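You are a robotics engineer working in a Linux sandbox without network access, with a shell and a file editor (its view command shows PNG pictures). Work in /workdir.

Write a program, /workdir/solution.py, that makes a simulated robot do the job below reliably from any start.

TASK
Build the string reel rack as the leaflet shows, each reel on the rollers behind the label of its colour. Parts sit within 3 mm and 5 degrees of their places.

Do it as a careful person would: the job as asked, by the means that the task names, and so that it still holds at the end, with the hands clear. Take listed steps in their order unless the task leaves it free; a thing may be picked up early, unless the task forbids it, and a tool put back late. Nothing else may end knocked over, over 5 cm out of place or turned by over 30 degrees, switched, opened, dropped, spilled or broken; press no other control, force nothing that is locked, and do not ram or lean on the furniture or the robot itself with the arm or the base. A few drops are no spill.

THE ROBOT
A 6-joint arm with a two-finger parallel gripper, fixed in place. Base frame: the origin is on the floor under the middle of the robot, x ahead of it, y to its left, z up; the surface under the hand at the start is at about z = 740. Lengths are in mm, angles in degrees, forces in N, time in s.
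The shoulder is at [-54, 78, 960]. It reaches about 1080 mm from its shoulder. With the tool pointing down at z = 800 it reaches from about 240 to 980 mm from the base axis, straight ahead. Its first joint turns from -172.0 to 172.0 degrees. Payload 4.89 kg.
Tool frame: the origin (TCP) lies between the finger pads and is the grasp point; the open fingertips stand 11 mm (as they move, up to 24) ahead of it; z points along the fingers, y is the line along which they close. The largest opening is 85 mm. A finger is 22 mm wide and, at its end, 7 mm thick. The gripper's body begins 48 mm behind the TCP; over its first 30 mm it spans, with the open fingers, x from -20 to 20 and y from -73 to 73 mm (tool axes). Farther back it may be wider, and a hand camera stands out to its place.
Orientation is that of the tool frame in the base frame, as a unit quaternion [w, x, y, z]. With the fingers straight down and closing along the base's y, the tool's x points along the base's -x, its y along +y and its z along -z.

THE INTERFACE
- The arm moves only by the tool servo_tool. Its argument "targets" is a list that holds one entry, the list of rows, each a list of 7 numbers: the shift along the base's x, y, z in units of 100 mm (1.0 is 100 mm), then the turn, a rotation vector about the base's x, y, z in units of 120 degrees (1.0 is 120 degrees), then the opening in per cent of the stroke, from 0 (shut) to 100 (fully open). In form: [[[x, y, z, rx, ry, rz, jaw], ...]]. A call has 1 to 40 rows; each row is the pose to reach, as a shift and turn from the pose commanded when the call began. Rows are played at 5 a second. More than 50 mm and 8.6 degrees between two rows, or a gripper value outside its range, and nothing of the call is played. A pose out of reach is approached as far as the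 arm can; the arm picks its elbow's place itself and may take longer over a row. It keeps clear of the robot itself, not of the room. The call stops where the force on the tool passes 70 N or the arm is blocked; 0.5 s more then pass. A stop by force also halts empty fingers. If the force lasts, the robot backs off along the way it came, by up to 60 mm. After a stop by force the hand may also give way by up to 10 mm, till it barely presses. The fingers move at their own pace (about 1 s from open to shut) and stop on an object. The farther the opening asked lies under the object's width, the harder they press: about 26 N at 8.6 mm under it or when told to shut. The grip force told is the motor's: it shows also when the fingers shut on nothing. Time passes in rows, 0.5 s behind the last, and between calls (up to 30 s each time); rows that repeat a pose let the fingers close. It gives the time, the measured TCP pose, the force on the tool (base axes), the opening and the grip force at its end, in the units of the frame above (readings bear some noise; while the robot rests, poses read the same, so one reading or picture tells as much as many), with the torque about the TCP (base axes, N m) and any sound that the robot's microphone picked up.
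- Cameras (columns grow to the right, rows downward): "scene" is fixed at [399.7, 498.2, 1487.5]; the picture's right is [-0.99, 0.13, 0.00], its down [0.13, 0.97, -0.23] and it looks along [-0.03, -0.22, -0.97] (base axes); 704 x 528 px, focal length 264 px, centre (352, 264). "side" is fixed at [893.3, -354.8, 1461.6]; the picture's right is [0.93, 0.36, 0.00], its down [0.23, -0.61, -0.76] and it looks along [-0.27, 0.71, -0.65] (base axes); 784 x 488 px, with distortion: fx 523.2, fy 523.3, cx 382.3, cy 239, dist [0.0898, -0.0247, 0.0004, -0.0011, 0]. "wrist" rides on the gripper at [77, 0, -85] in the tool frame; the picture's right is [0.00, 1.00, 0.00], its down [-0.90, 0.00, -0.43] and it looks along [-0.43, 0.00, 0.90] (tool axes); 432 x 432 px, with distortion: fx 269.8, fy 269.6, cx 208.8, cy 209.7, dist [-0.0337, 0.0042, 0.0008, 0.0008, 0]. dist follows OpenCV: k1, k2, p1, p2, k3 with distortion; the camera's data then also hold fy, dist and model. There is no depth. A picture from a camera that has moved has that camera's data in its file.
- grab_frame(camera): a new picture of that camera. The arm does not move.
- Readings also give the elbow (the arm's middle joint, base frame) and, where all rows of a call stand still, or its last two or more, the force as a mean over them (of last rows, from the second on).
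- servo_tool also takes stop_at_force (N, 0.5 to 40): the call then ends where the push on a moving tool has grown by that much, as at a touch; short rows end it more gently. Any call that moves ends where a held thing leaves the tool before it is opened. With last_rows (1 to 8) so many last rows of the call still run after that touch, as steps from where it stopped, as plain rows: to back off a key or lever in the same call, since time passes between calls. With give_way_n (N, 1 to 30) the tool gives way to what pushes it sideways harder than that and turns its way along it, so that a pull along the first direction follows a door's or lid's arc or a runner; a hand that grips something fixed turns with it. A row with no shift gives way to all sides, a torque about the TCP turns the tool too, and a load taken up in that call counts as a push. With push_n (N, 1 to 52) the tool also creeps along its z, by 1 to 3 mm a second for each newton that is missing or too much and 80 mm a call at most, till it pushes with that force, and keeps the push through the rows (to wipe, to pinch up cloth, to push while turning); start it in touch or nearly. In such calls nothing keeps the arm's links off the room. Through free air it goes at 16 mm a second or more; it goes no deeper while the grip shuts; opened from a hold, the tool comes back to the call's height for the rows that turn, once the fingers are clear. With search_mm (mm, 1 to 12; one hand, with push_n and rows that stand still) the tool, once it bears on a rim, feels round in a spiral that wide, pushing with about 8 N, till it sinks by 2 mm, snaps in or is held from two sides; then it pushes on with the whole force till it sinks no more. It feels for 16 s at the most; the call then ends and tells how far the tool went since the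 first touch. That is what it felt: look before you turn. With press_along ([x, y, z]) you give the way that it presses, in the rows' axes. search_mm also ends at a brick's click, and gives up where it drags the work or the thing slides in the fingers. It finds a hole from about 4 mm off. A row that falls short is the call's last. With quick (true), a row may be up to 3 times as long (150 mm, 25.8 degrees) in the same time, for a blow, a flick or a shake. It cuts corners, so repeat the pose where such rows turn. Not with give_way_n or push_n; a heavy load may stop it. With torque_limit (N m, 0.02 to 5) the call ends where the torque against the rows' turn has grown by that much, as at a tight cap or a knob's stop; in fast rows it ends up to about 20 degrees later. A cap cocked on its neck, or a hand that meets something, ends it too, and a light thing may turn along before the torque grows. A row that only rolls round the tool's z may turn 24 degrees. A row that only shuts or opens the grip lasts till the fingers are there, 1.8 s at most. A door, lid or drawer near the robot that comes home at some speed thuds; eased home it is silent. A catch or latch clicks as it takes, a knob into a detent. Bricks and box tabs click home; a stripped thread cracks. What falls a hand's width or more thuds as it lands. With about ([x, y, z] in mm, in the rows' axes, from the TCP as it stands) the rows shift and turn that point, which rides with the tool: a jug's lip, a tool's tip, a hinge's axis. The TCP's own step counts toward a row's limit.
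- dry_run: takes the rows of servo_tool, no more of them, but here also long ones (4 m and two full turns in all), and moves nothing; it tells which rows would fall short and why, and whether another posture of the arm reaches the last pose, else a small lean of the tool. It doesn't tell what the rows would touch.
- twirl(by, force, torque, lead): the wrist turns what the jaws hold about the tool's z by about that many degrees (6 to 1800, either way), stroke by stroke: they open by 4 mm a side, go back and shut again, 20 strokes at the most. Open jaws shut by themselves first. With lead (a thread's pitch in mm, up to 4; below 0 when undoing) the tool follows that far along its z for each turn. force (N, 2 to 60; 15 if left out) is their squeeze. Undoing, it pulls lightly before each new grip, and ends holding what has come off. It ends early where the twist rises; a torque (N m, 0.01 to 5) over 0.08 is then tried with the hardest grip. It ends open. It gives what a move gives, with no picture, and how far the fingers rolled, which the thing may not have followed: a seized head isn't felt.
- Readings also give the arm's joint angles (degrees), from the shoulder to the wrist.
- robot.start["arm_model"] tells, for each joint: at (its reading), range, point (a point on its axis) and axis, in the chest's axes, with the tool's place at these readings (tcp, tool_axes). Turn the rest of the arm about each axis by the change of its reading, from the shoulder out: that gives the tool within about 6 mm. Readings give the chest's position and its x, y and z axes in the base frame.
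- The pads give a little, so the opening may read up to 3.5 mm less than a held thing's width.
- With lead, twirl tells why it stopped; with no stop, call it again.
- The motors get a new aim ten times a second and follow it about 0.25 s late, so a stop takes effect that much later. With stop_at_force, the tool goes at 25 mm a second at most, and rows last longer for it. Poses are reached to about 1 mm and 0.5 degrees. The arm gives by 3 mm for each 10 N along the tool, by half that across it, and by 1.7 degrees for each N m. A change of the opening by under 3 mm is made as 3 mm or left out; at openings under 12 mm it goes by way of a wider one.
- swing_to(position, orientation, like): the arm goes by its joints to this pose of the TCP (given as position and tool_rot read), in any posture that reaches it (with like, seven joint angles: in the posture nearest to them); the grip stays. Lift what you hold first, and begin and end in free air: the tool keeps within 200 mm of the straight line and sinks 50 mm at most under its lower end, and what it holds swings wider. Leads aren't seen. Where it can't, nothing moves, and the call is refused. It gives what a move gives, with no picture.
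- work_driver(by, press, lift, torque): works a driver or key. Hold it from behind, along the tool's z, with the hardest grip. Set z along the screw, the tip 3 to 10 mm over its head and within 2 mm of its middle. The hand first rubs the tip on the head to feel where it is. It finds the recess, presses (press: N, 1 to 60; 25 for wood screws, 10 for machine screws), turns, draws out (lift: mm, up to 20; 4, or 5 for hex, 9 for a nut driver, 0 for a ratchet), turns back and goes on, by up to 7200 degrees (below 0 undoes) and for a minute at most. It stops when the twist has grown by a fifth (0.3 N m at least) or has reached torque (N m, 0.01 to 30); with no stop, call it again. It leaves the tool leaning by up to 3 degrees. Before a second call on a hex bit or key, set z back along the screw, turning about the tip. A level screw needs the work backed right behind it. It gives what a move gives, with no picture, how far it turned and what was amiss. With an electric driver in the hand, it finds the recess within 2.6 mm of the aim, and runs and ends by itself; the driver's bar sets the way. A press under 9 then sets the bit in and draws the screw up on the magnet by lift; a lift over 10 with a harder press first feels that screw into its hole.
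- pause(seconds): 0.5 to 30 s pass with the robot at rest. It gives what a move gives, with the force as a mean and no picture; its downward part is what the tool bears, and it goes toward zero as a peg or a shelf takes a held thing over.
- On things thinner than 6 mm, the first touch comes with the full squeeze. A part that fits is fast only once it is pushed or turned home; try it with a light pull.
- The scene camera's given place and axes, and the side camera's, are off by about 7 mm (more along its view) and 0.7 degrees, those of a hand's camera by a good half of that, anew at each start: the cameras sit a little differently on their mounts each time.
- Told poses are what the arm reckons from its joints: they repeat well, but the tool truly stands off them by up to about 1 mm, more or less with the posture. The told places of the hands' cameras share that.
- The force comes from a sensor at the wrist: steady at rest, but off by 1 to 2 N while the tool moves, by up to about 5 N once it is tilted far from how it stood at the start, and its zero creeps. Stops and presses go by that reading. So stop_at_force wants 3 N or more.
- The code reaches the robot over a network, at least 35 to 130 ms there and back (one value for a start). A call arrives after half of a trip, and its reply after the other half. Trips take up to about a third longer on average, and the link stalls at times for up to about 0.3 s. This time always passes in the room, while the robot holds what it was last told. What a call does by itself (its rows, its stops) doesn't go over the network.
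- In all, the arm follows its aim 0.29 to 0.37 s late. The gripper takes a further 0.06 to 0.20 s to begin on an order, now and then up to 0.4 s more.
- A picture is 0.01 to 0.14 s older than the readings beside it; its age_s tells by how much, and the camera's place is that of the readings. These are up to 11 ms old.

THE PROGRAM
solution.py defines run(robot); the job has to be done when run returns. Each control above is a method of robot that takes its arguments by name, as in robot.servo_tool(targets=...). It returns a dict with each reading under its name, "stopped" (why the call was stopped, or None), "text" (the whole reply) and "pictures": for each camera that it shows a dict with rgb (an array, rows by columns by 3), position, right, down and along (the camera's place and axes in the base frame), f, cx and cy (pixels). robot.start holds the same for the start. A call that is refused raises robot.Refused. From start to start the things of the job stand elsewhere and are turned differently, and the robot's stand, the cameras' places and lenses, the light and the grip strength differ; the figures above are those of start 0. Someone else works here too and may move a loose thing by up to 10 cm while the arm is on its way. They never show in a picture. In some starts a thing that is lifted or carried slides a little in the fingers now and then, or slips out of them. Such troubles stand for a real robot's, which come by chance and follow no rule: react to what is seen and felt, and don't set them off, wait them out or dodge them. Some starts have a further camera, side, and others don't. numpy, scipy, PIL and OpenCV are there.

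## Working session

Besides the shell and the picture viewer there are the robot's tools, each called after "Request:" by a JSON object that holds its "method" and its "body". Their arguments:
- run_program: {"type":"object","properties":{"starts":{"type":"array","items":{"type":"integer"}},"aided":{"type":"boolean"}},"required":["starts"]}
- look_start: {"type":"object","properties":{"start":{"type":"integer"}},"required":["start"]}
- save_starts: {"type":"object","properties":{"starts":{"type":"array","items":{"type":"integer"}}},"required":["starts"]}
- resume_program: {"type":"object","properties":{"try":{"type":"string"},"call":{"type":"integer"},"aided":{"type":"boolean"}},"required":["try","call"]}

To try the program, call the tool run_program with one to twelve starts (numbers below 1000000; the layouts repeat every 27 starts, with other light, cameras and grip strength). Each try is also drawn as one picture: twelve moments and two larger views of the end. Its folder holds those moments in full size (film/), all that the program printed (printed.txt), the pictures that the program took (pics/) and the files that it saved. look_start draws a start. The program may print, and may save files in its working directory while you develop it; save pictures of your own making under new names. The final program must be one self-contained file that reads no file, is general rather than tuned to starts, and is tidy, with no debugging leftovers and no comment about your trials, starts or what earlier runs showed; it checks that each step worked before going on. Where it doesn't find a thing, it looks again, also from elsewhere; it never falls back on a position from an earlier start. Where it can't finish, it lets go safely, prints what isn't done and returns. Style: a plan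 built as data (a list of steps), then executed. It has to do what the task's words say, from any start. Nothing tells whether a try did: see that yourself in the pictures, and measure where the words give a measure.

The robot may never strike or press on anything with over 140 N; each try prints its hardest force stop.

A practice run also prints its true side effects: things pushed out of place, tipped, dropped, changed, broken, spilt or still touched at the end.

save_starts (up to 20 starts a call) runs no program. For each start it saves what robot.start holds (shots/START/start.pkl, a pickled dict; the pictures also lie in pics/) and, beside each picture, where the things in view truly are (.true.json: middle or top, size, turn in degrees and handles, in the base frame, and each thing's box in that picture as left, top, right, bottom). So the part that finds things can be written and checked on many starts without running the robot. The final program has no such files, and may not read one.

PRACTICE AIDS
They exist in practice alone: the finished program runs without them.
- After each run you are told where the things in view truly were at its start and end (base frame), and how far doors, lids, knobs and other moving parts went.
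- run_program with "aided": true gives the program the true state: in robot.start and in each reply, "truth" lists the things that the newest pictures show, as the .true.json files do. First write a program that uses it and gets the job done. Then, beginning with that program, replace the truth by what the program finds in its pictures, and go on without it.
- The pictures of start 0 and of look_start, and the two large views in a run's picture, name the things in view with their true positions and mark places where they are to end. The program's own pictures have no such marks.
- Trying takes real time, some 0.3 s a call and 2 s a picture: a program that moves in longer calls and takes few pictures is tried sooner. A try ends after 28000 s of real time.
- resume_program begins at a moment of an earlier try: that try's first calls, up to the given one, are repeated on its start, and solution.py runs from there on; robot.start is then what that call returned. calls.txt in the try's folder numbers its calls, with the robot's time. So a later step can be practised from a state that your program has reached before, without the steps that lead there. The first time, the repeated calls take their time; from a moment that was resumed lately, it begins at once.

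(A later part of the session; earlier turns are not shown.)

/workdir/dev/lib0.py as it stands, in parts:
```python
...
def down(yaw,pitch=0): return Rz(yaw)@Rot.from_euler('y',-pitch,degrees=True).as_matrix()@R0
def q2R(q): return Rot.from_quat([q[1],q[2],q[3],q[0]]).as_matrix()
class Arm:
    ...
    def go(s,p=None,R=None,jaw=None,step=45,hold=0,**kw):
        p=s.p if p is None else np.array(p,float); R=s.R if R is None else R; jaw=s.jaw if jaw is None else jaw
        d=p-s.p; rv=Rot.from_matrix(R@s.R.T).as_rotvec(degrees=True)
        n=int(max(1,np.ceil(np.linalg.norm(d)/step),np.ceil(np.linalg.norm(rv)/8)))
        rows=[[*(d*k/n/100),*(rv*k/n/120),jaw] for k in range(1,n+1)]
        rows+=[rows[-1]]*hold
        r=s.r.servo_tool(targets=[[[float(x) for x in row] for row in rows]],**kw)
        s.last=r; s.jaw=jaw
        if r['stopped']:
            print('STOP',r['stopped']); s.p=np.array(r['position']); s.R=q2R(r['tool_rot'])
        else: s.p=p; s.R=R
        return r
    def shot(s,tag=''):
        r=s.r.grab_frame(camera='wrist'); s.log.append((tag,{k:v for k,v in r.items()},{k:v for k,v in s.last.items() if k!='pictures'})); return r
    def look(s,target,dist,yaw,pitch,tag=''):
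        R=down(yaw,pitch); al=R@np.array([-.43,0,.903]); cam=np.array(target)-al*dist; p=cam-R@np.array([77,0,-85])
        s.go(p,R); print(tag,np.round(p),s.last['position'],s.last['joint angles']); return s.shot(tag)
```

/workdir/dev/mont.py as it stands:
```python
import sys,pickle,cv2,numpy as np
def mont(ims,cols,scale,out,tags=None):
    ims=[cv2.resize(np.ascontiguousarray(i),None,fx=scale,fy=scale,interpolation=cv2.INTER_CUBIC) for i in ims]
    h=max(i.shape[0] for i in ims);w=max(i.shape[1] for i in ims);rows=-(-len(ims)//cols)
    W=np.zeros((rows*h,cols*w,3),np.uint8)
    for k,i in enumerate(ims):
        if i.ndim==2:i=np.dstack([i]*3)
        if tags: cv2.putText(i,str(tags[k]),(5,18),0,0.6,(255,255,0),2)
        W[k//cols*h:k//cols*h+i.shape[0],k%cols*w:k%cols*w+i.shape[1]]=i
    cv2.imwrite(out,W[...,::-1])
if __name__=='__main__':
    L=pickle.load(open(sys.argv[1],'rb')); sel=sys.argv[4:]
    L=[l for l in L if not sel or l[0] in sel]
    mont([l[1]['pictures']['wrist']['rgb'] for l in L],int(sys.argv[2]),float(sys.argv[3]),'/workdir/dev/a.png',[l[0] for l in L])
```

View /workdir/dev/b.png

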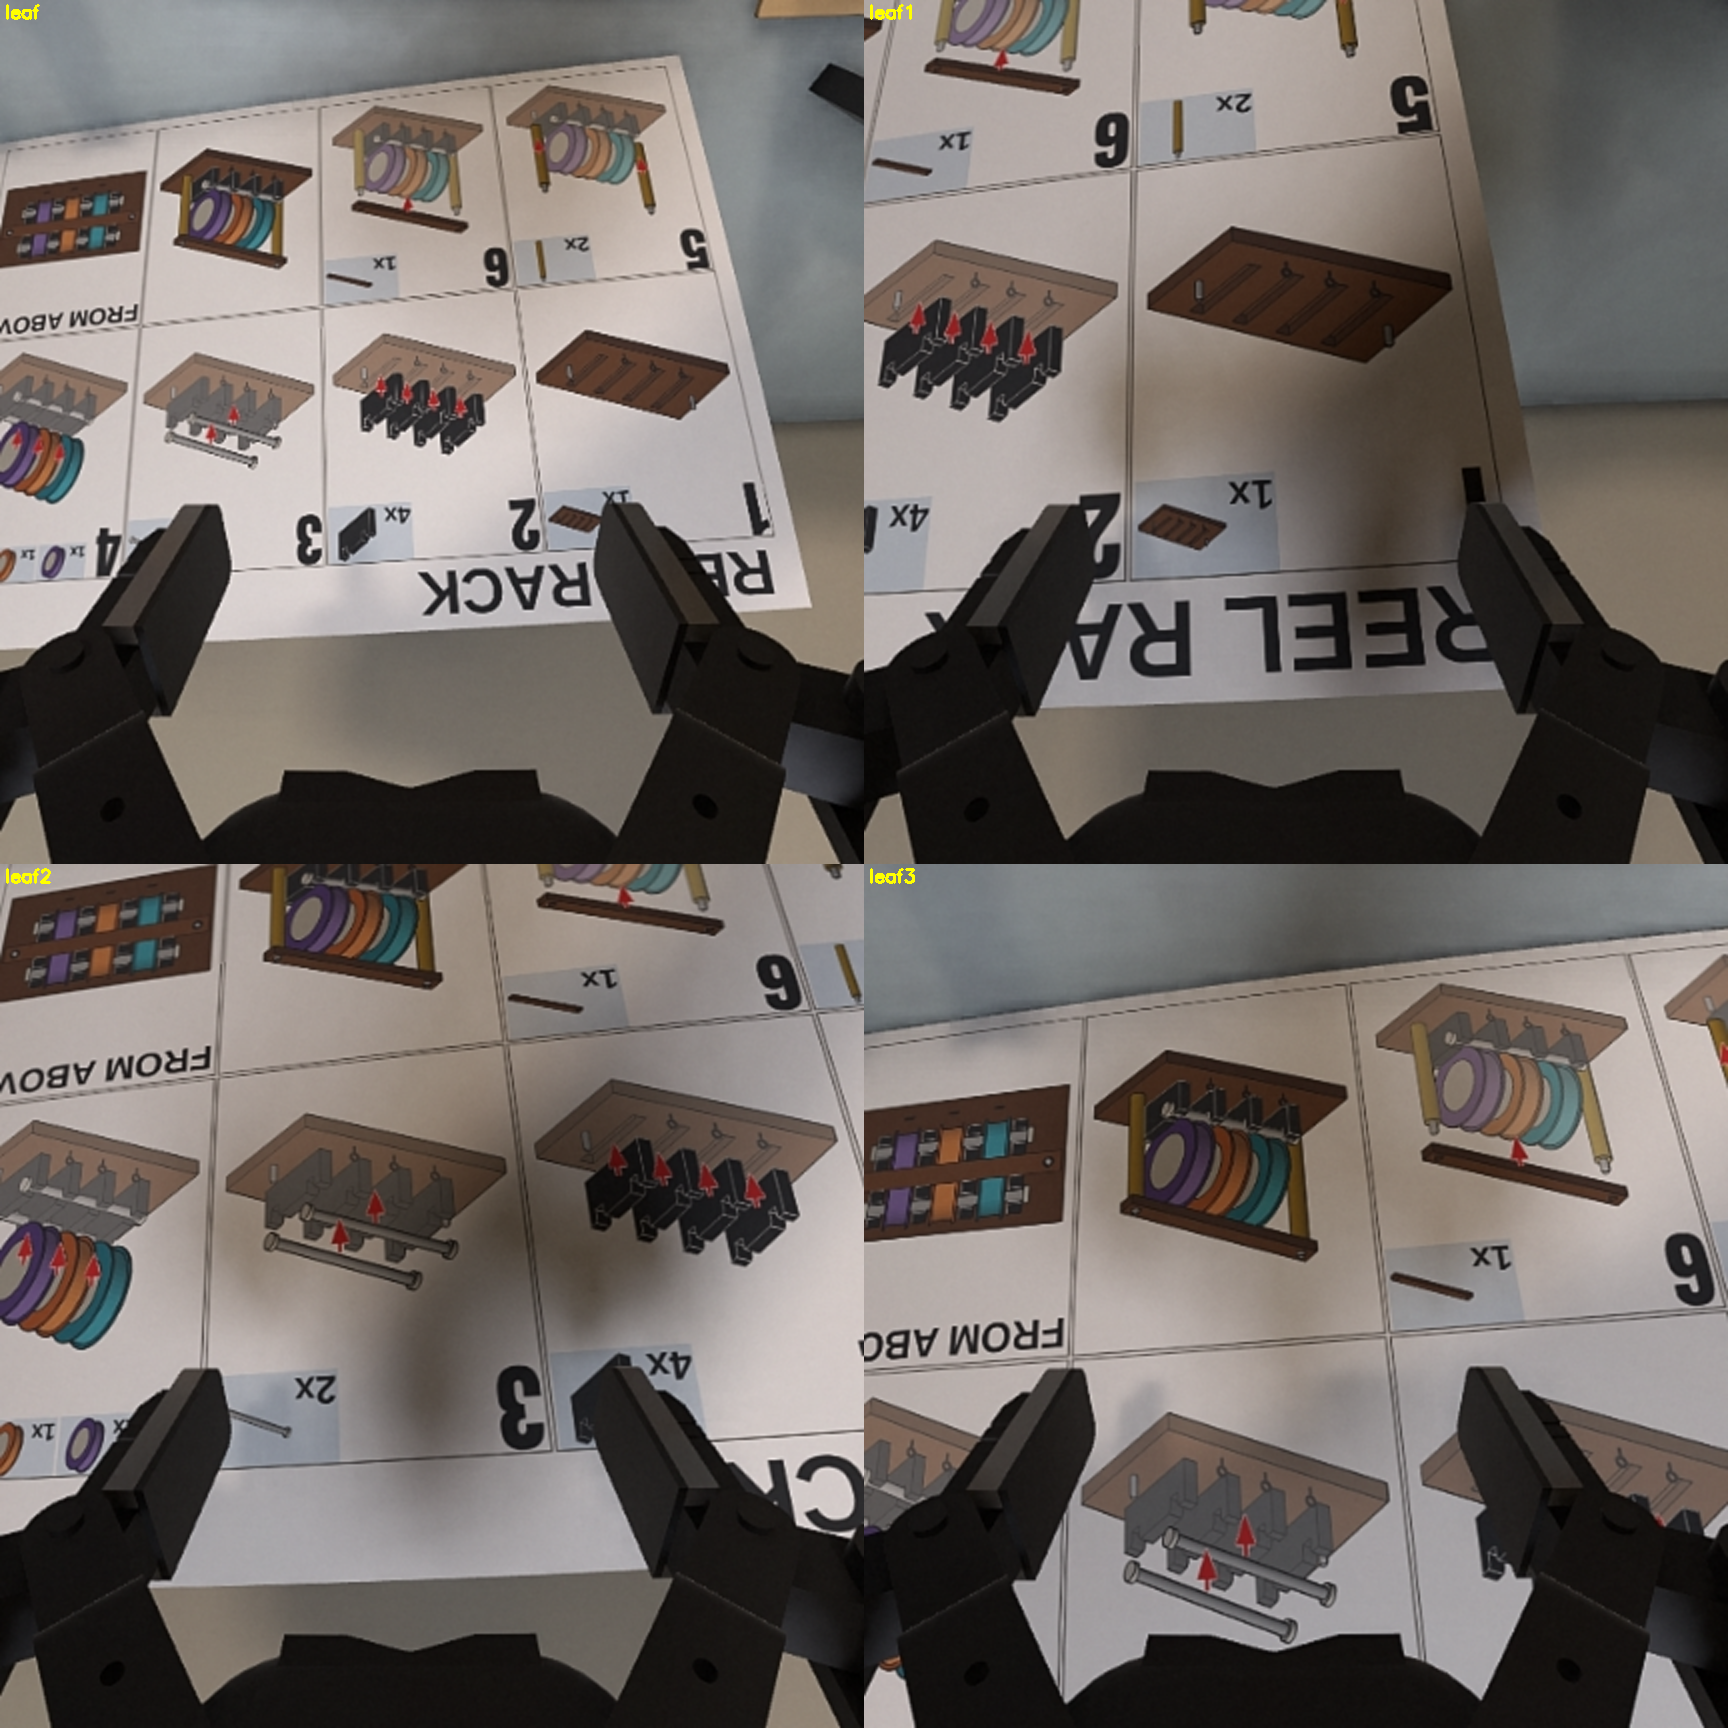

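View /workdir/dev/a.png

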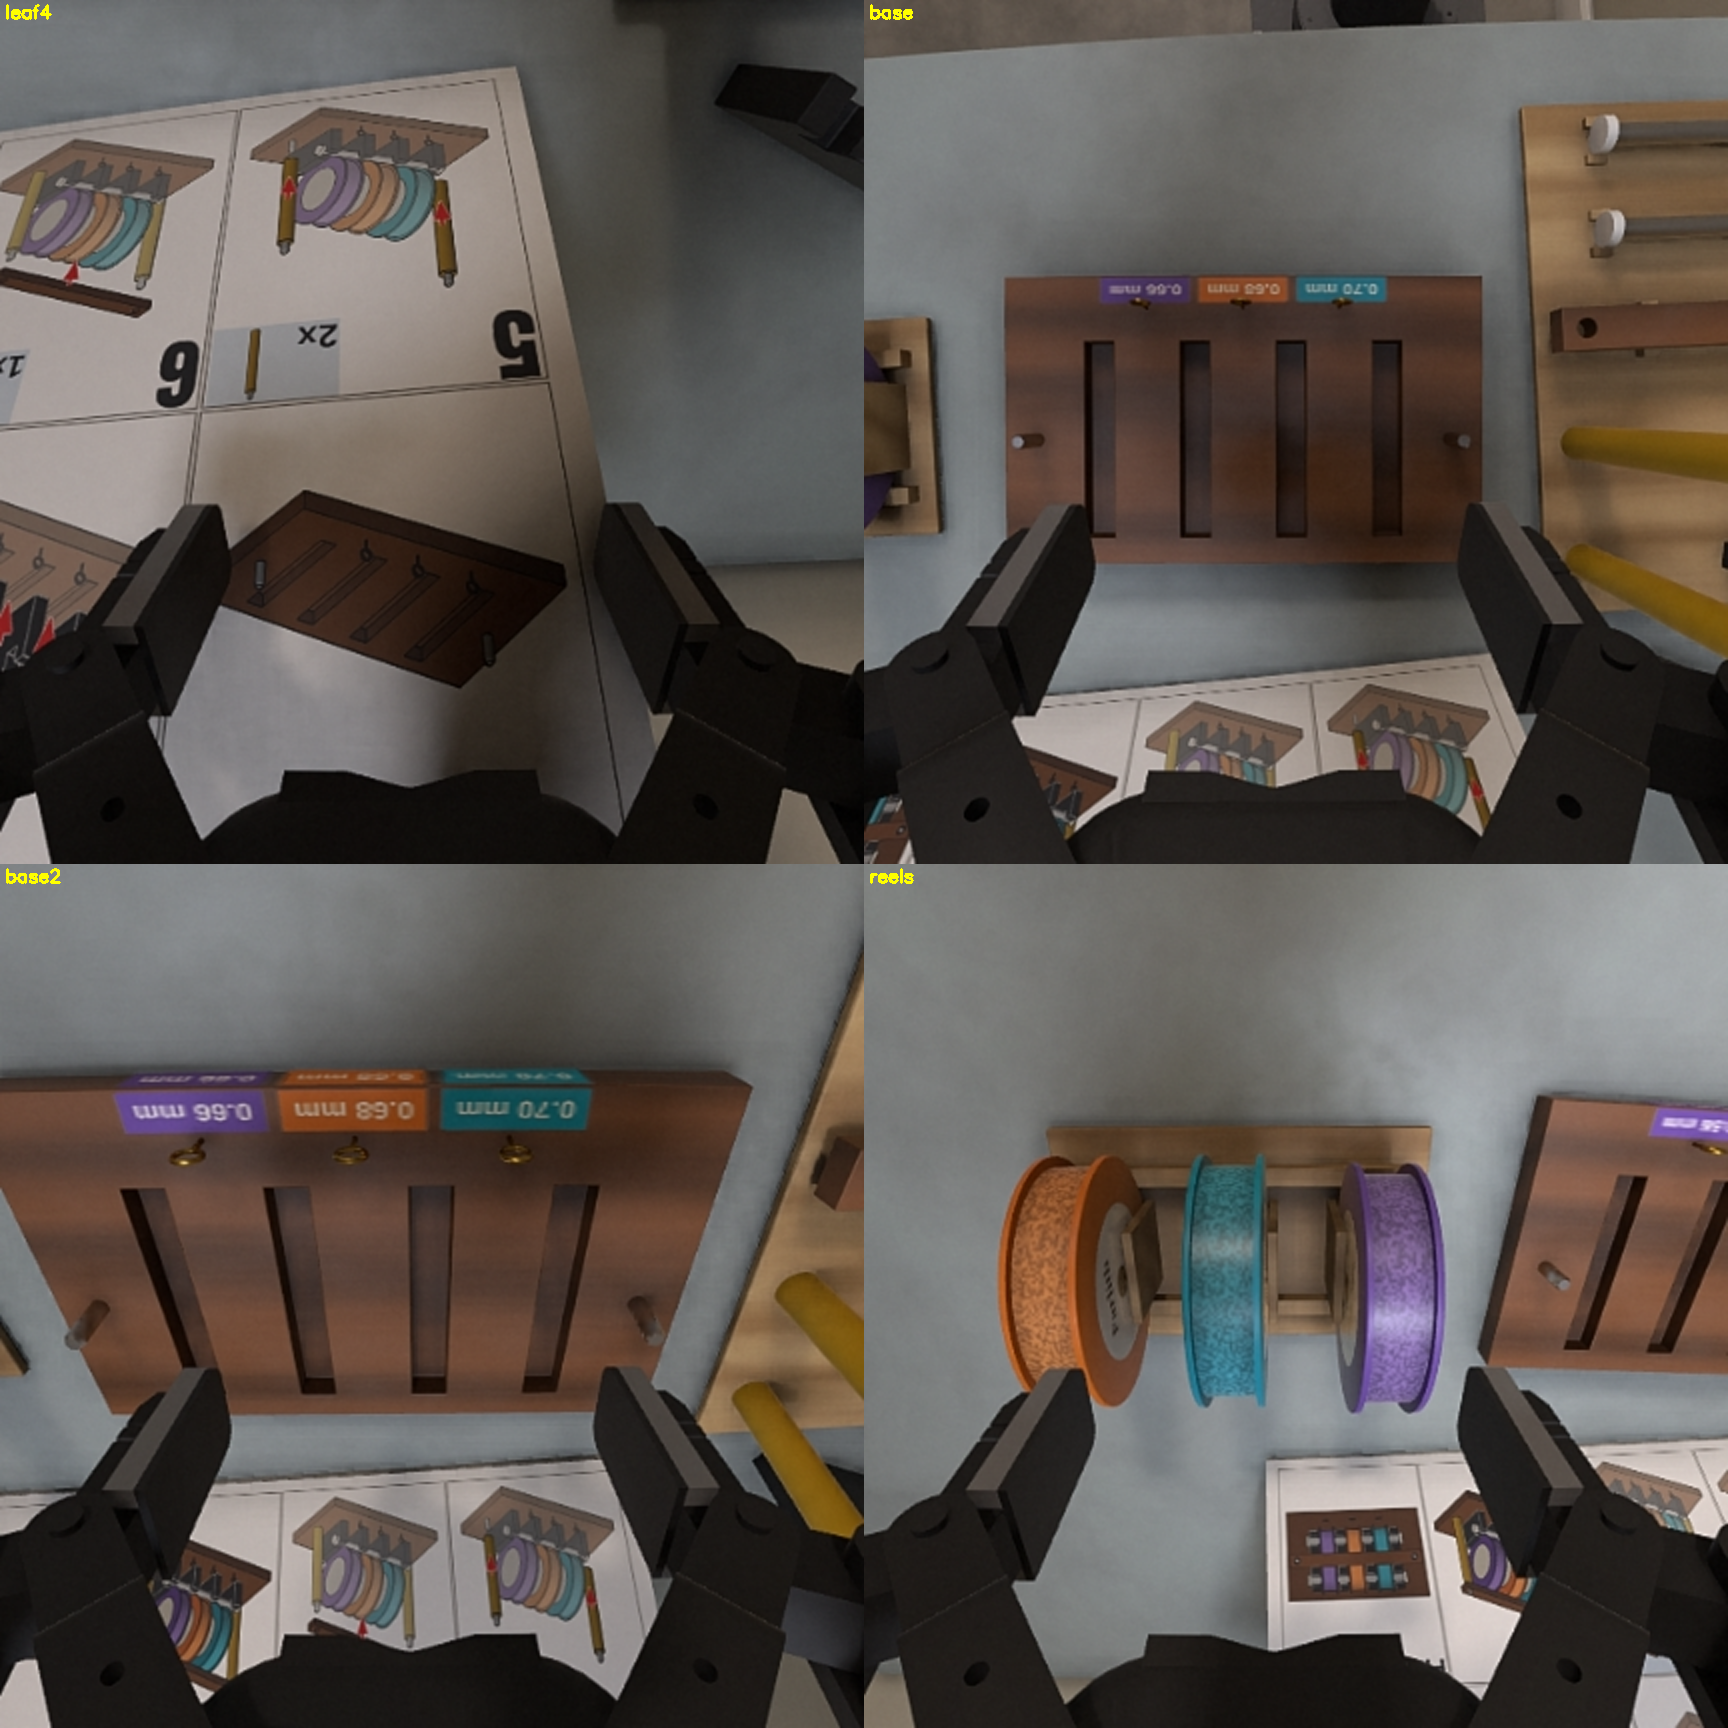

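```bash
cd /workdir && python3 dev/mont.py runs/004_start0/log.pkl 3 1.5 reels2 up rollers rollers2 div div2
```

```text
(no output)
```

View /workdir/dev/a.png

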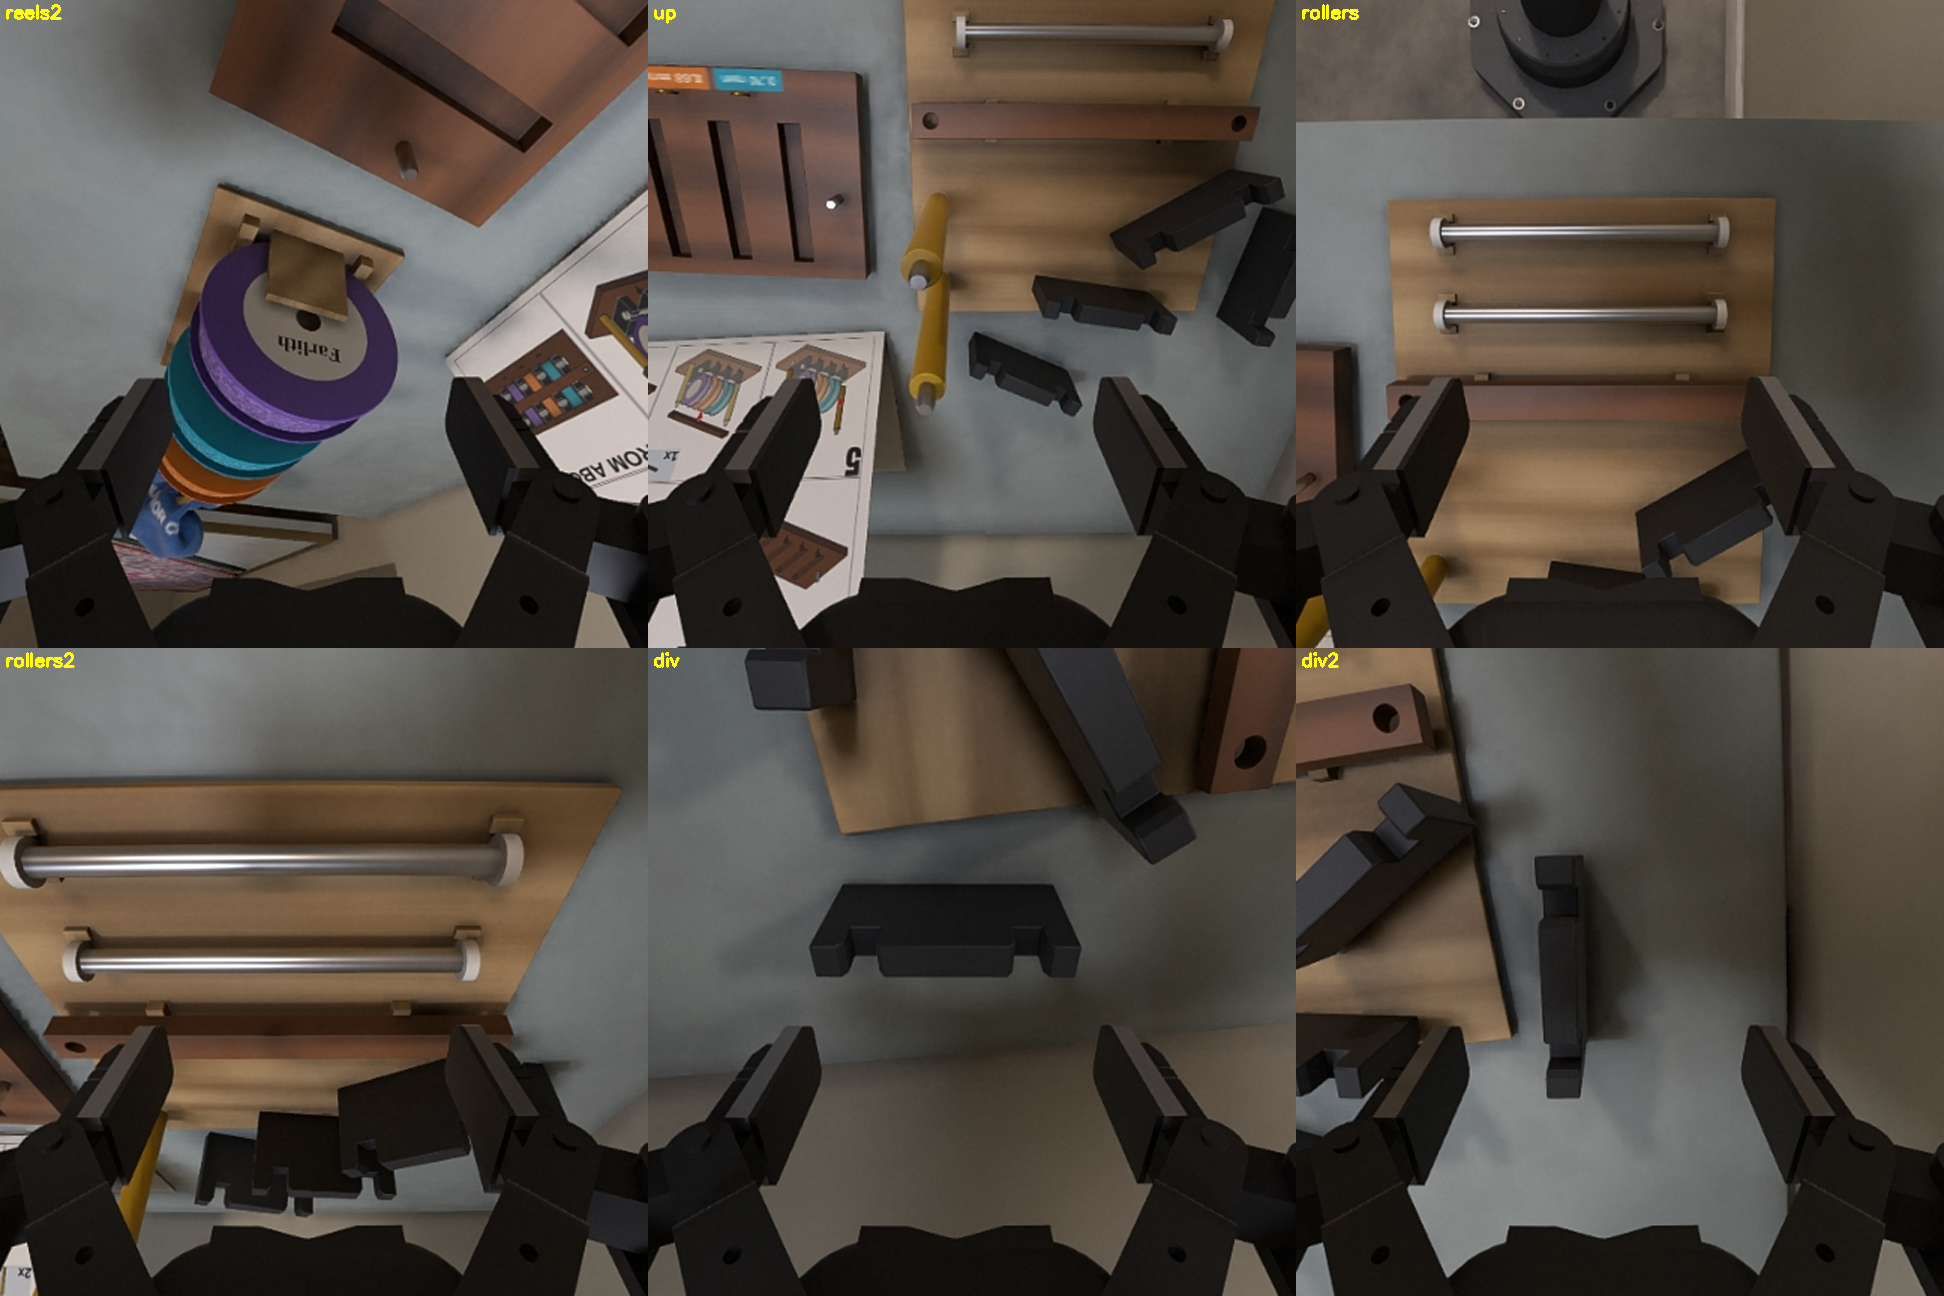

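View /workdir/runs/004_start0/film.png

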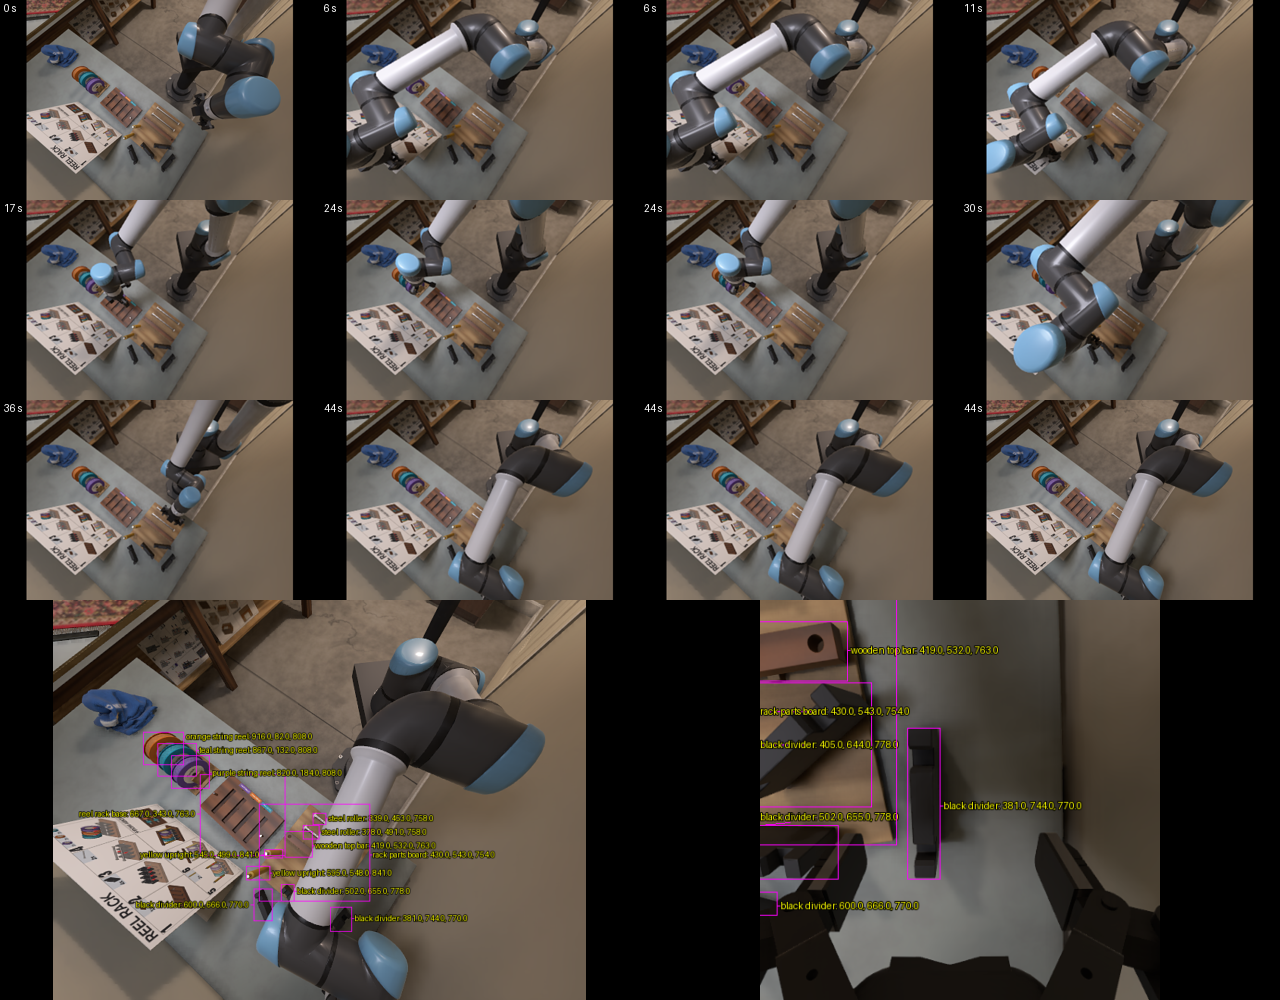

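```bash
cd /workdir && python3 - <<'E'
s=open('dev/lib0.py').read()
s=s.replace("        d=p-s.p; rv=Rot.from_matrix(R@s.R.T)","        s.p=np.array(s.last['position']); s.R=q2R(s.last['tool_rot'])\n        d=p-s.p; rv=Rot.from_matrix(R@s.R.T)")
open('dev/lib0.py','w').write(s)
E
cat dev/lib0.py > solution.py; cat >> solution.py <<'E'
import time
def run(robot):
    a=Arm(robot)
    t0=time.time()
    def rel(d,rv=(0,0,0),n=1,jaw=100,**kw):
        r=robot.servo_tool(targets=[[[d[0]/100,d[1]/100,d[2]/100,rv[0]/120,rv[1]/120,rv[2]/120,jaw]]*n],**kw); a.last=r
        print(d,rv,r['time_s'],r['position'],np.round(Rot.from_matrix(q2R(r['tool_rot'])@down(45).T).as_rotvec(degrees=True),2),r['wrist_force'],r['ft_torque'],r['grip_width'],round(time.time()-t0,1))
    a.go([600,300,1080],down(45))
    for d in [(0,0,0)]*3+[(0.3,0,0)]*5+[(0,-.3,0)]*5+[(0,0,-10)]*5+[(0,0,10)]*3+[(0,0,0)]*2: rel(d)
    for k in range(4): rel((0,0,0),(0,0,.2))
    for k in range(3): rel((0,0,-10),stop_at_force=5)
    for yaw,pitch,dist in [(42,-20,300),(132,0,280),(180,0,330),(87,0,240),(-3,0,240),(-48,0,280),(-130,0,330)]:
        a.go([640,320,1050],down(yaw))
        a.look([667,343,758],dist,yaw,pitch,f'b{yaw}')
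    a.go([640,320,1050],down(0))
    for k,t in enumerate([(587,432),(747,254)]):
        a.look([*t,770],170,42,0,f'pin{k}'); a.look([*t,770],180,42,25,f'pinb{k}')
    a.go([640,320,1100],down(0))
    for k,(yaw,jaw) in enumerate([(21,100),(21,20),(111,20),(-69,20)]):
        a.go([790,-70,1100],down(yaw),jaw=jaw,hold=5)
        a.log.append((f'hand{k}',robot.grab_frame(camera='side'),a.last))
    a.go([800,-100,900],down(0),jaw=100)
    for jaw in (100,70,50,35,20,0):
        a.go(jaw=jaw,hold=5); a.shot(f'jaw{jaw}'); print(jaw,a.last['grip_width'])
    a.go([700,100,1200],down(45,-20),jaw=100); a.shot('s0')
    a.go([550,350,1200],down(45,-20)); a.shot('s1')
    a.go([450,600,1200],down(45,-20)); a.shot('s2')
    print(time.time()-t0)
    pickle.dump(a.log,open('log.pkl','wb'))
E
```

```text
(no output)
```

Request:
{"method": "run_program", "body": {"starts": [0], "aided": true}}

```text
start 0: the program ran to its end; ended at 110 s after 89 calls; force stops 0; side effects: none; picture: runs/005_start0/film.png
truly, at the start (base frame, mm): reel rack base middle [667.0, 343.0, 763.0], turned -48.0 degrees; black divider middle [405.0, 644.0, 778.0], turned 76.0 degrees; black divider middle [381.0, 744.0, 770.0], turned 128.0 degrees; black divider middle [502.0, 655.0, 778.0], turned 36.0 degrees; black divider middle [600.0, 666.0, 770.0], turned 20.0 degrees; steel roller middle [339.0, 453.0, 758.0], turned -135.0 degrees; yellow upright middle [545.0, 499.0, 841.0], turned -45.0 degrees; steel roller middle [378.0, 491.0, 758.0], turned -135.0 degrees; yellow upright middle [595.0, 548.0, 841.0], turned -45.0 degrees; wooden top bar middle [419.0, 532.0, 763.0], turned -45.0 degrees; teal string reel middle [867.0, 132.0, 808.0], turned -135.0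 degrees; orange string reel middle [916.0, 82.0, 808.0], turned -135.0 degrees; purple string reel middle [820.0, 184.0, 808.0], turned -135.0 degrees; rack parts board middle [430.0, 543.0, 754.0], turned -45.0 degrees
truly, at the end (base frame, mm): reel rack base middle [667.0, 343.0, 763.0], turned -48.0 degrees; black divider middle [405.0, 644.0, 778.0], turned 76.0 degrees; black divider middle [381.0, 744.0, 770.0], turned 128.0 degrees; black divider middle [502.0, 655.0, 778.0], turned 36.0 degrees; black divider middle [600.0, 666.0, 770.0], turned 20.0 degrees; steel roller middle [339.0, 453.0, 758.0], turned -135.0 degrees; yellow upright middle [545.0, 498.0, 841.0], turned -43.0 degrees; steel roller middle [378.0, 491.0, 758.0], turned -135.0 degrees; yellow upright middle [595.0, 548.0, 841.0], turned -45.0 degrees; wooden top bar middle [419.0, 532.0, 763.0], turned -45.0 degrees; teal string reel middle [867.0, 132.0, 808.0], turned -135.0 degrees; orange string reel middle [916.0, 82.0, 808.0], turned -135.0 degrees; purple string reel middle [820.0, 184.0, 808.0], turned -135.0 degrees
-0.06 -0.15 -0.08] [0.0, -0.5, 0.2] [0.07, -0.01, 0.03] 85.0 16.6
(0, 0, 10) (0, 0, 0) 19.8 [601.1, 298.5, 1039.8] [-0.06 -0.15 -0.08] [-0.1, -0.1, -0.1] [0.01, 0.0, -0.01] 85.0 17.4
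(0, 0, 10) (0, 0, 0) 20.7 [601.1, 298.7, 1050.1] [-0.06 -0.15 -0.08] [0.1, -0.7, -0.4] [0.09, 0.03, -0.03] 85.0 18.2
(0, 0, 10) (0, 0, 0) 21.6 [601.1, 298.6, 1060.2] [-0.06 -0.15 -0.08] [0.1, -0.5, -0.3] [0.06, 0.03, -0.01] 85.0 18.8
(0, 0, 0) (0, 0, 0) 22.5 [601.1, 298.6, 1060.1] [-0.06 -0.15 -0.08] [0.2, -0.1, 0.0] [0.0, 0.03, -0.02] 85.0 20.2
(0, 0, 0) (0, 0, 0) 23.4 [601.1, 298.7, 1060.1] [-0.06 -0.15 -0.08] [0.2, -0.6, 0.1] [0.07, 0.03, -0.02] 85.0 20.9
(0, 0, 0) (0, 0, 0.2) 24.3 [601.1, 298.7, 1060.1] [-0.06 -0.15 -0.08] [0.4, -0.6, -0.3] [0.08, 0.06, -0.01] 85.0 21.6
(0, 0, 0) (0, 0, 0.2) 25.2 [601.1, 298.7, 1060.1] [-0.06 -0.15  0.39] [0.2, -0.6, -0.2] [0.08, 0.03, -0.02] 85.0 22.3
(0, 0, 0) (0, 0, 0.2) 26.1 [601.1, 298.6, 1060.1] [-0.06 -0.15  0.39] [0.2, -0.2, -0.2] [0.02, 0.04, -0.01] 85.0 23.2
(0, 0, 0) (0, 0, 0.2) 27.0 [601.1, 298.7, 1060.1] [-0.06 -0.15  0.9 ] [0.1, -0.2, -0.2] [0.02, 0.02, -0.01] 85.0 24.0
(0, 0, -10) (0, 0, 0) 28.1 [601.2, 298.7, 1049.8] [-0.06 -0.15  0.9 ] [-0.2, 0.3, 0.5] [-0.06, -0.03, 0.0] 85.0 25.3
(0, 0, -10) (0, 0, 0) 29.2 [601.1, 298.8, 1040.2] [-0.06 -0.15  0.9 ] [-0.1, -0.2, 0.3] [0.01, 0.0, 0.01] 85.0 26.2
(0, 0, -10) (0, 0, 0) 30.3 [601.0, 298.9, 1029.9] [-0.06 -0.15  0.9 ] [-0.1, -0.3, 0.1] [0.02, 0.0, 0.01] 85.0 27.4
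b42 [678. 353. 950.] [677.1, 352.7, 950.7] [21.2, 44.4, 0.0, 53.4, 79.0, 96.7, -19.8]
b132 [696. 311. 926.] [696.5, 310.8, 926.1] [15.1, 33.2, 0.0, 78.8, 111.9, 90.0, -116.9]
b180 [732. 343. 971.] [732.5, 342.8, 970.8] [16.8, 37.8, 0.0, 64.4, 102.0, 90.1, -163.2]
b87 [666. 317. 890.] [665.6, 316.9, 889.2] [16.3, 32.4, 0.0, 86.0, 117.9, 90.1, -70.5]
b-3 [641. 344. 890.] [641.0, 344.3, 889.9] [19.3, 31.2, 0.0, 88.1, 119.4, 90.3, 22.2]
b-48 [638. 375. 926.] [638.3, 376.0, 925.9] [21.8, 30.8, 0.0, 82.9, 113.7, 90.1, 69.7]
b-130 [709. 393. 971.] [708.1, 393.9, 970.9] [21.2, 38.4, 0.0, 63.3, 101.5, 90.2, 151.2]
pin0 [590. 435. 839.] [590.1, 434.5, 838.3] [28.2, 36.1, 0.0, 88.6, 124.6, 90.4, -13.7]
pinb0 [562. 410. 840.] [562.2, 410.0, 840.3] [24.4, 28.6, 0.0, 114.7, 167.3, 82.5, -15.8]
pin1 [750. 257. 839.] [749.9, 255.9, 838.2] [9.8, 41.9, 0.0, 78.1, 120.0, 89.9, -32.2]
pinb1 [722. 232. 840.] [722.9, 231.9, 840.7] [2.9, 33.5, 0.0, 103.9, 157.3, 74.7, -36.4]
100 85.0
70 59.1
50 42.3
35 30.4
20 17.1
0 0.0
114.23681306838989
```

```bash
cd /workdir; head -32 runs/005_start0/printed.txt
```

```text
(0, 0, 0) (0, 0, 0) 3.6 [599.9, 299.7, 1079.6] [-0.06 -0.15 -0.08] [0.0, 0.0, 0.2] [-0.02, 0.02, -0.01] 85.0 3.0
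(0, 0, 0) (0, 0, 0) 4.5 [599.9, 299.7, 1079.6] [-0.06 -0.15 -0.08] [-0.5, 0.1, -0.2] [-0.03, -0.05, 0.0] 85.0 3.7
(0, 0, 0) (0, 0, 0) 5.4 [599.9, 299.7, 1079.6] [-0.06 -0.15 -0.08] [-0.3, 0.2, 0.0] [-0.05, -0.01, 0.0] 85.0 4.5
(0.3, 0, 0) (0, 0, 0) 6.3 [599.9, 299.7, 1079.6] [-0.06 -0.15 -0.08] [-0.3, 0.0, 0.2] [-0.02, -0.02, -0.01] 85.0 5.8
(0.3, 0, 0) (0, 0, 0) 7.2 [600.9, 299.6, 1079.6] [-0.06 -0.15 -0.08] [-0.4, -0.4, -0.6] [0.05, -0.03, 0.0] 85.0 6.5
(0.3, 0, 0) (0, 0, 0) 8.1 [600.9, 299.6, 1079.6] [-0.06 -0.15 -0.08] [0.1, 0.0, -0.5] [-0.02, 0.04, 0.0] 85.0 7.0
(0.3, 0, 0) (0, 0, 0) 9.0 [600.9, 299.6, 1079.6] [-0.06 -0.15 -0.08] [-0.5, 0.1, -0.1] [-0.03, -0.04, -0.01] 85.0 7.6
(0.3, 0, 0) (0, 0, 0) 9.9 [600.9, 299.6, 1079.6] [-0.06 -0.15 -0.08] [-0.2, 0.0, -0.3] [-0.02, -0.01, -0.01] 85.0 8.3
(0, -0.3, 0) (0, 0, 0) 10.8 [600.9, 299.6, 1079.6] [-0.06 -0.15 -0.08] [0.0, -0.1, -0.2] [0.0, 0.02, -0.01] 85.0 9.0
(0, -0.3, 0) (0, 0, 0) 11.7 [600.9, 299.6, 1079.6] [-0.06 -0.15 -0.08] [-0.2, -0.4, -0.3] [0.04, 0.0, 0.0] 85.0 10.2
(0, -0.3, 0) (0, 0, 0) 12.6 [601.7, 298.6, 1079.5] [-0.06 -0.15 -0.08] [0.0, -0.1, -0.1] [0.0, 0.02, 0.01] 85.0 10.7
(0, -0.3, 0) (0, 0, 0) 13.5 [601.6, 298.6, 1079.5] [-0.06 -0.15 -0.08] [-0.2, -0.1, -0.2] [-0.01, 0.0, 0.01] 85.0 11.3
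(0, -0.3, 0) (0, 0, 0) 14.4 [601.6, 298.6, 1079.5] [-0.06 -0.15 -0.08] [0.0, -0.1, -0.1] [0.0, 0.02, 0.01] 85.0 12.1
(0, 0, -10) (0, 0, 0) 15.3 [601.6, 298.6, 1069.8] [-0.06 -0.15 -0.08] [-0.1, -0.3, 0.3] [0.03, -0.02, 0.0] 85.0 12.9
(0, 0, -10) (0, 0, 0) 16.2 [601.7, 298.6, 1060.0] [-0.06 -0.15 -0.08] [0.3, -0.7, 0.3] [0.09, 0.04, 0.01] 85.0 13.8
(0, 0, -10) (0, 0, 0) 17.1 [601.9, 298.9, 1050.1] [-0.06 -0.15 -0.08] [0.0, -0.3, 0.0] [0.03, 0.01, 0.0] 85.0 15.1
(0, 0, -10) (0, 0, 0) 18.0 [601.3, 298.5, 1039.5] [-0.06 -0.15 -0.08] [0.0, -0.1, 0.1] [0.01, 0.0, 0.0] 85.0 15.8
(0, 0, -10) (0, 0, 0) 18.9 [601.4, 298.6, 1029.6] [-0.06 -0.15 -0.08] [0.0, -0.5, 0.2] [0.07, -0.01, 0.03] 85.0 16.6
(0, 0, 10) (0, 0, 0) 19.8 [601.1, 298.5, 1039.8] [-0.06 -0.15 -0.08] [-0.1, -0.1, -0.1] [0.01, 0.0, -0.01] 85.0 17.4
(0, 0, 10) (0, 0, 0) 20.7 [601.1, 298.7, 1050.1] [-0.06 -0.15 -0.08] [0.1, -0.7, -0.4] [0.09, 0.03, -0.03] 85.0 18.2
(0, 0, 10) (0, 0, 0) 21.6 [601.1, 298.6, 1060.2] [-0.06 -0.15 -0.08] [0.1, -0.5, -0.3] [0.06, 0.03, -0.01] 85.0 18.8
(0, 0, 0) (0, 0, 0) 22.5 [601.1, 298.6, 1060.1] [-0.06 -0.15 -0.08] [0.2, -0.1, 0.0] [0.0, 0.03, -0.02] 85.0 20.2
(0, 0, 0) (0, 0, 0) 23.4 [601.1, 298.7, 1060.1] [-0.06 -0.15 -0.08] [0.2, -0.6, 0.1] [0.07, 0.03, -0.02] 85.0 20.9
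(0, 0, 0) (0, 0, 0.2) 24.3 [601.1, 298.7, 1060.1] [-0.06 -0.15 -0.08] [0.4, -0.6, -0.3] [0.08, 0.06, -0.01] 85.0 21.6
(0, 0, 0) (0, 0, 0.2) 25.2 [601.1, 298.7, 1060.1] [-0.06 -0.15  0.39] [0.2, -0.6, -0.2] [0.08, 0.03, -0.02] 85.0 22.3
(0, 0, 0) (0, 0, 0.2) 26.1 [601.1, 298.6, 1060.1] [-0.06 -0.15  0.39] [0.2, -0.2, -0.2] [0.02, 0.04, -0.01] 85.0 23.2
(0, 0, 0) (0, 0, 0.2) 27.0 [601.1, 298.7, 1060.1] [-0.06 -0.15  0.9 ] [0.1, -0.2, -0.2] [0.02, 0.02, -0.01] 85.0 24.0
(0, 0, -10) (0, 0, 0) 28.1 [601.2, 298.7, 1049.8] [-0.06 -0.15  0.9 ] [-0.2, 0.3, 0.5] [-0.06, -0.03, 0.0] 85.0 25.3
(0, 0, -10) (0, 0, 0) 29.2 [601.1, 298.8, 1040.2] [-0.06 -0.15  0.9 ] [-0.1, -0.2, 0.3] [0.01, 0.0, 0.01] 85.0 26.2
(0, 0, -10) (0, 0, 0) 30.3 [601.0, 298.9, 1029.9] [-0.06 -0.15  0.9 ] [-0.1, -0.3, 0.1] [0.02, 0.0, 0.01] 85.0 27.4
b42 [678. 353. 950.] [677.1, 352.7, 950.7] [21.2, 44.4, 0.0, 53.4, 79.0, 96.7, -19.8]
b132 [696. 311. 926.] [696.5, 310.8, 926.1] [15.1, 33.2, 0.0, 78.8, 111.9, 90.0, -116.9]
```

```bash
cd /workdir && python3 - <<'E'
import sys,pickle,numpy as np,cv2
sys.path.insert(0,'dev')
from mont import mont
from lib0 import *
L=pickle.load(open('runs/005_start0/log.pkl','rb'))
ims=[]
for tag,r,last in L:
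    if tag.startswith('hand'):
        p=r['pictures']['side']; R=q2R(last['tool_rot']); t=np.array(last['position'])
        K=np.array([[p['f'],0,p['cx']],[0,p['fy'],p['cy']],[0,0,1]]);C=np.array([p['right'],p['down'],p['along']])
        ax=1 if tag in('hand0','hand1') else 0
        a,z=np.meshgrid(np.arange(-140,140,1/3),np.arange(-220,40,1/3)); P=np.zeros(a.shape+(3,));P[...,ax]=a;P[...,2]=z
        Q=(P.reshape(-1,3)@R.T+t-p['position'])@C.T
        uv=cv2.projectPoints(Q,np.zeros(3),np.zeros(3),K,p['dist'])[0].reshape(a.shape+(2,)).astype(np.float32)
        im=cv2.remap(p['rgb'],uv,None,cv2.INTER_CUBIC); im=(255*(im/255)**.55).astype(np.uint8)
        for v in range(-140,140,20): cv2.line(im,((v+140)*3,0),((v+140)*3,780),(0,255,0) if v%100==0 else (0,120,0),1)
        for v in range(-220,40,20): cv2.line(im,(0,(v+220)*3),(840,(v+220)*3),(0,255,0) if v%100==0 else (0,120,0),1)
        ims.append(im)
mont(ims,2,1,'dev/b.png')
E
python3 dev/mont.py runs/005_start0/log.pkl 4 1.1 b42 b132 pin0 pinb0 pin1 pinb1 jaw50 jaw20 jaw0 s0 s1 s2
```

```text
(no output)
```

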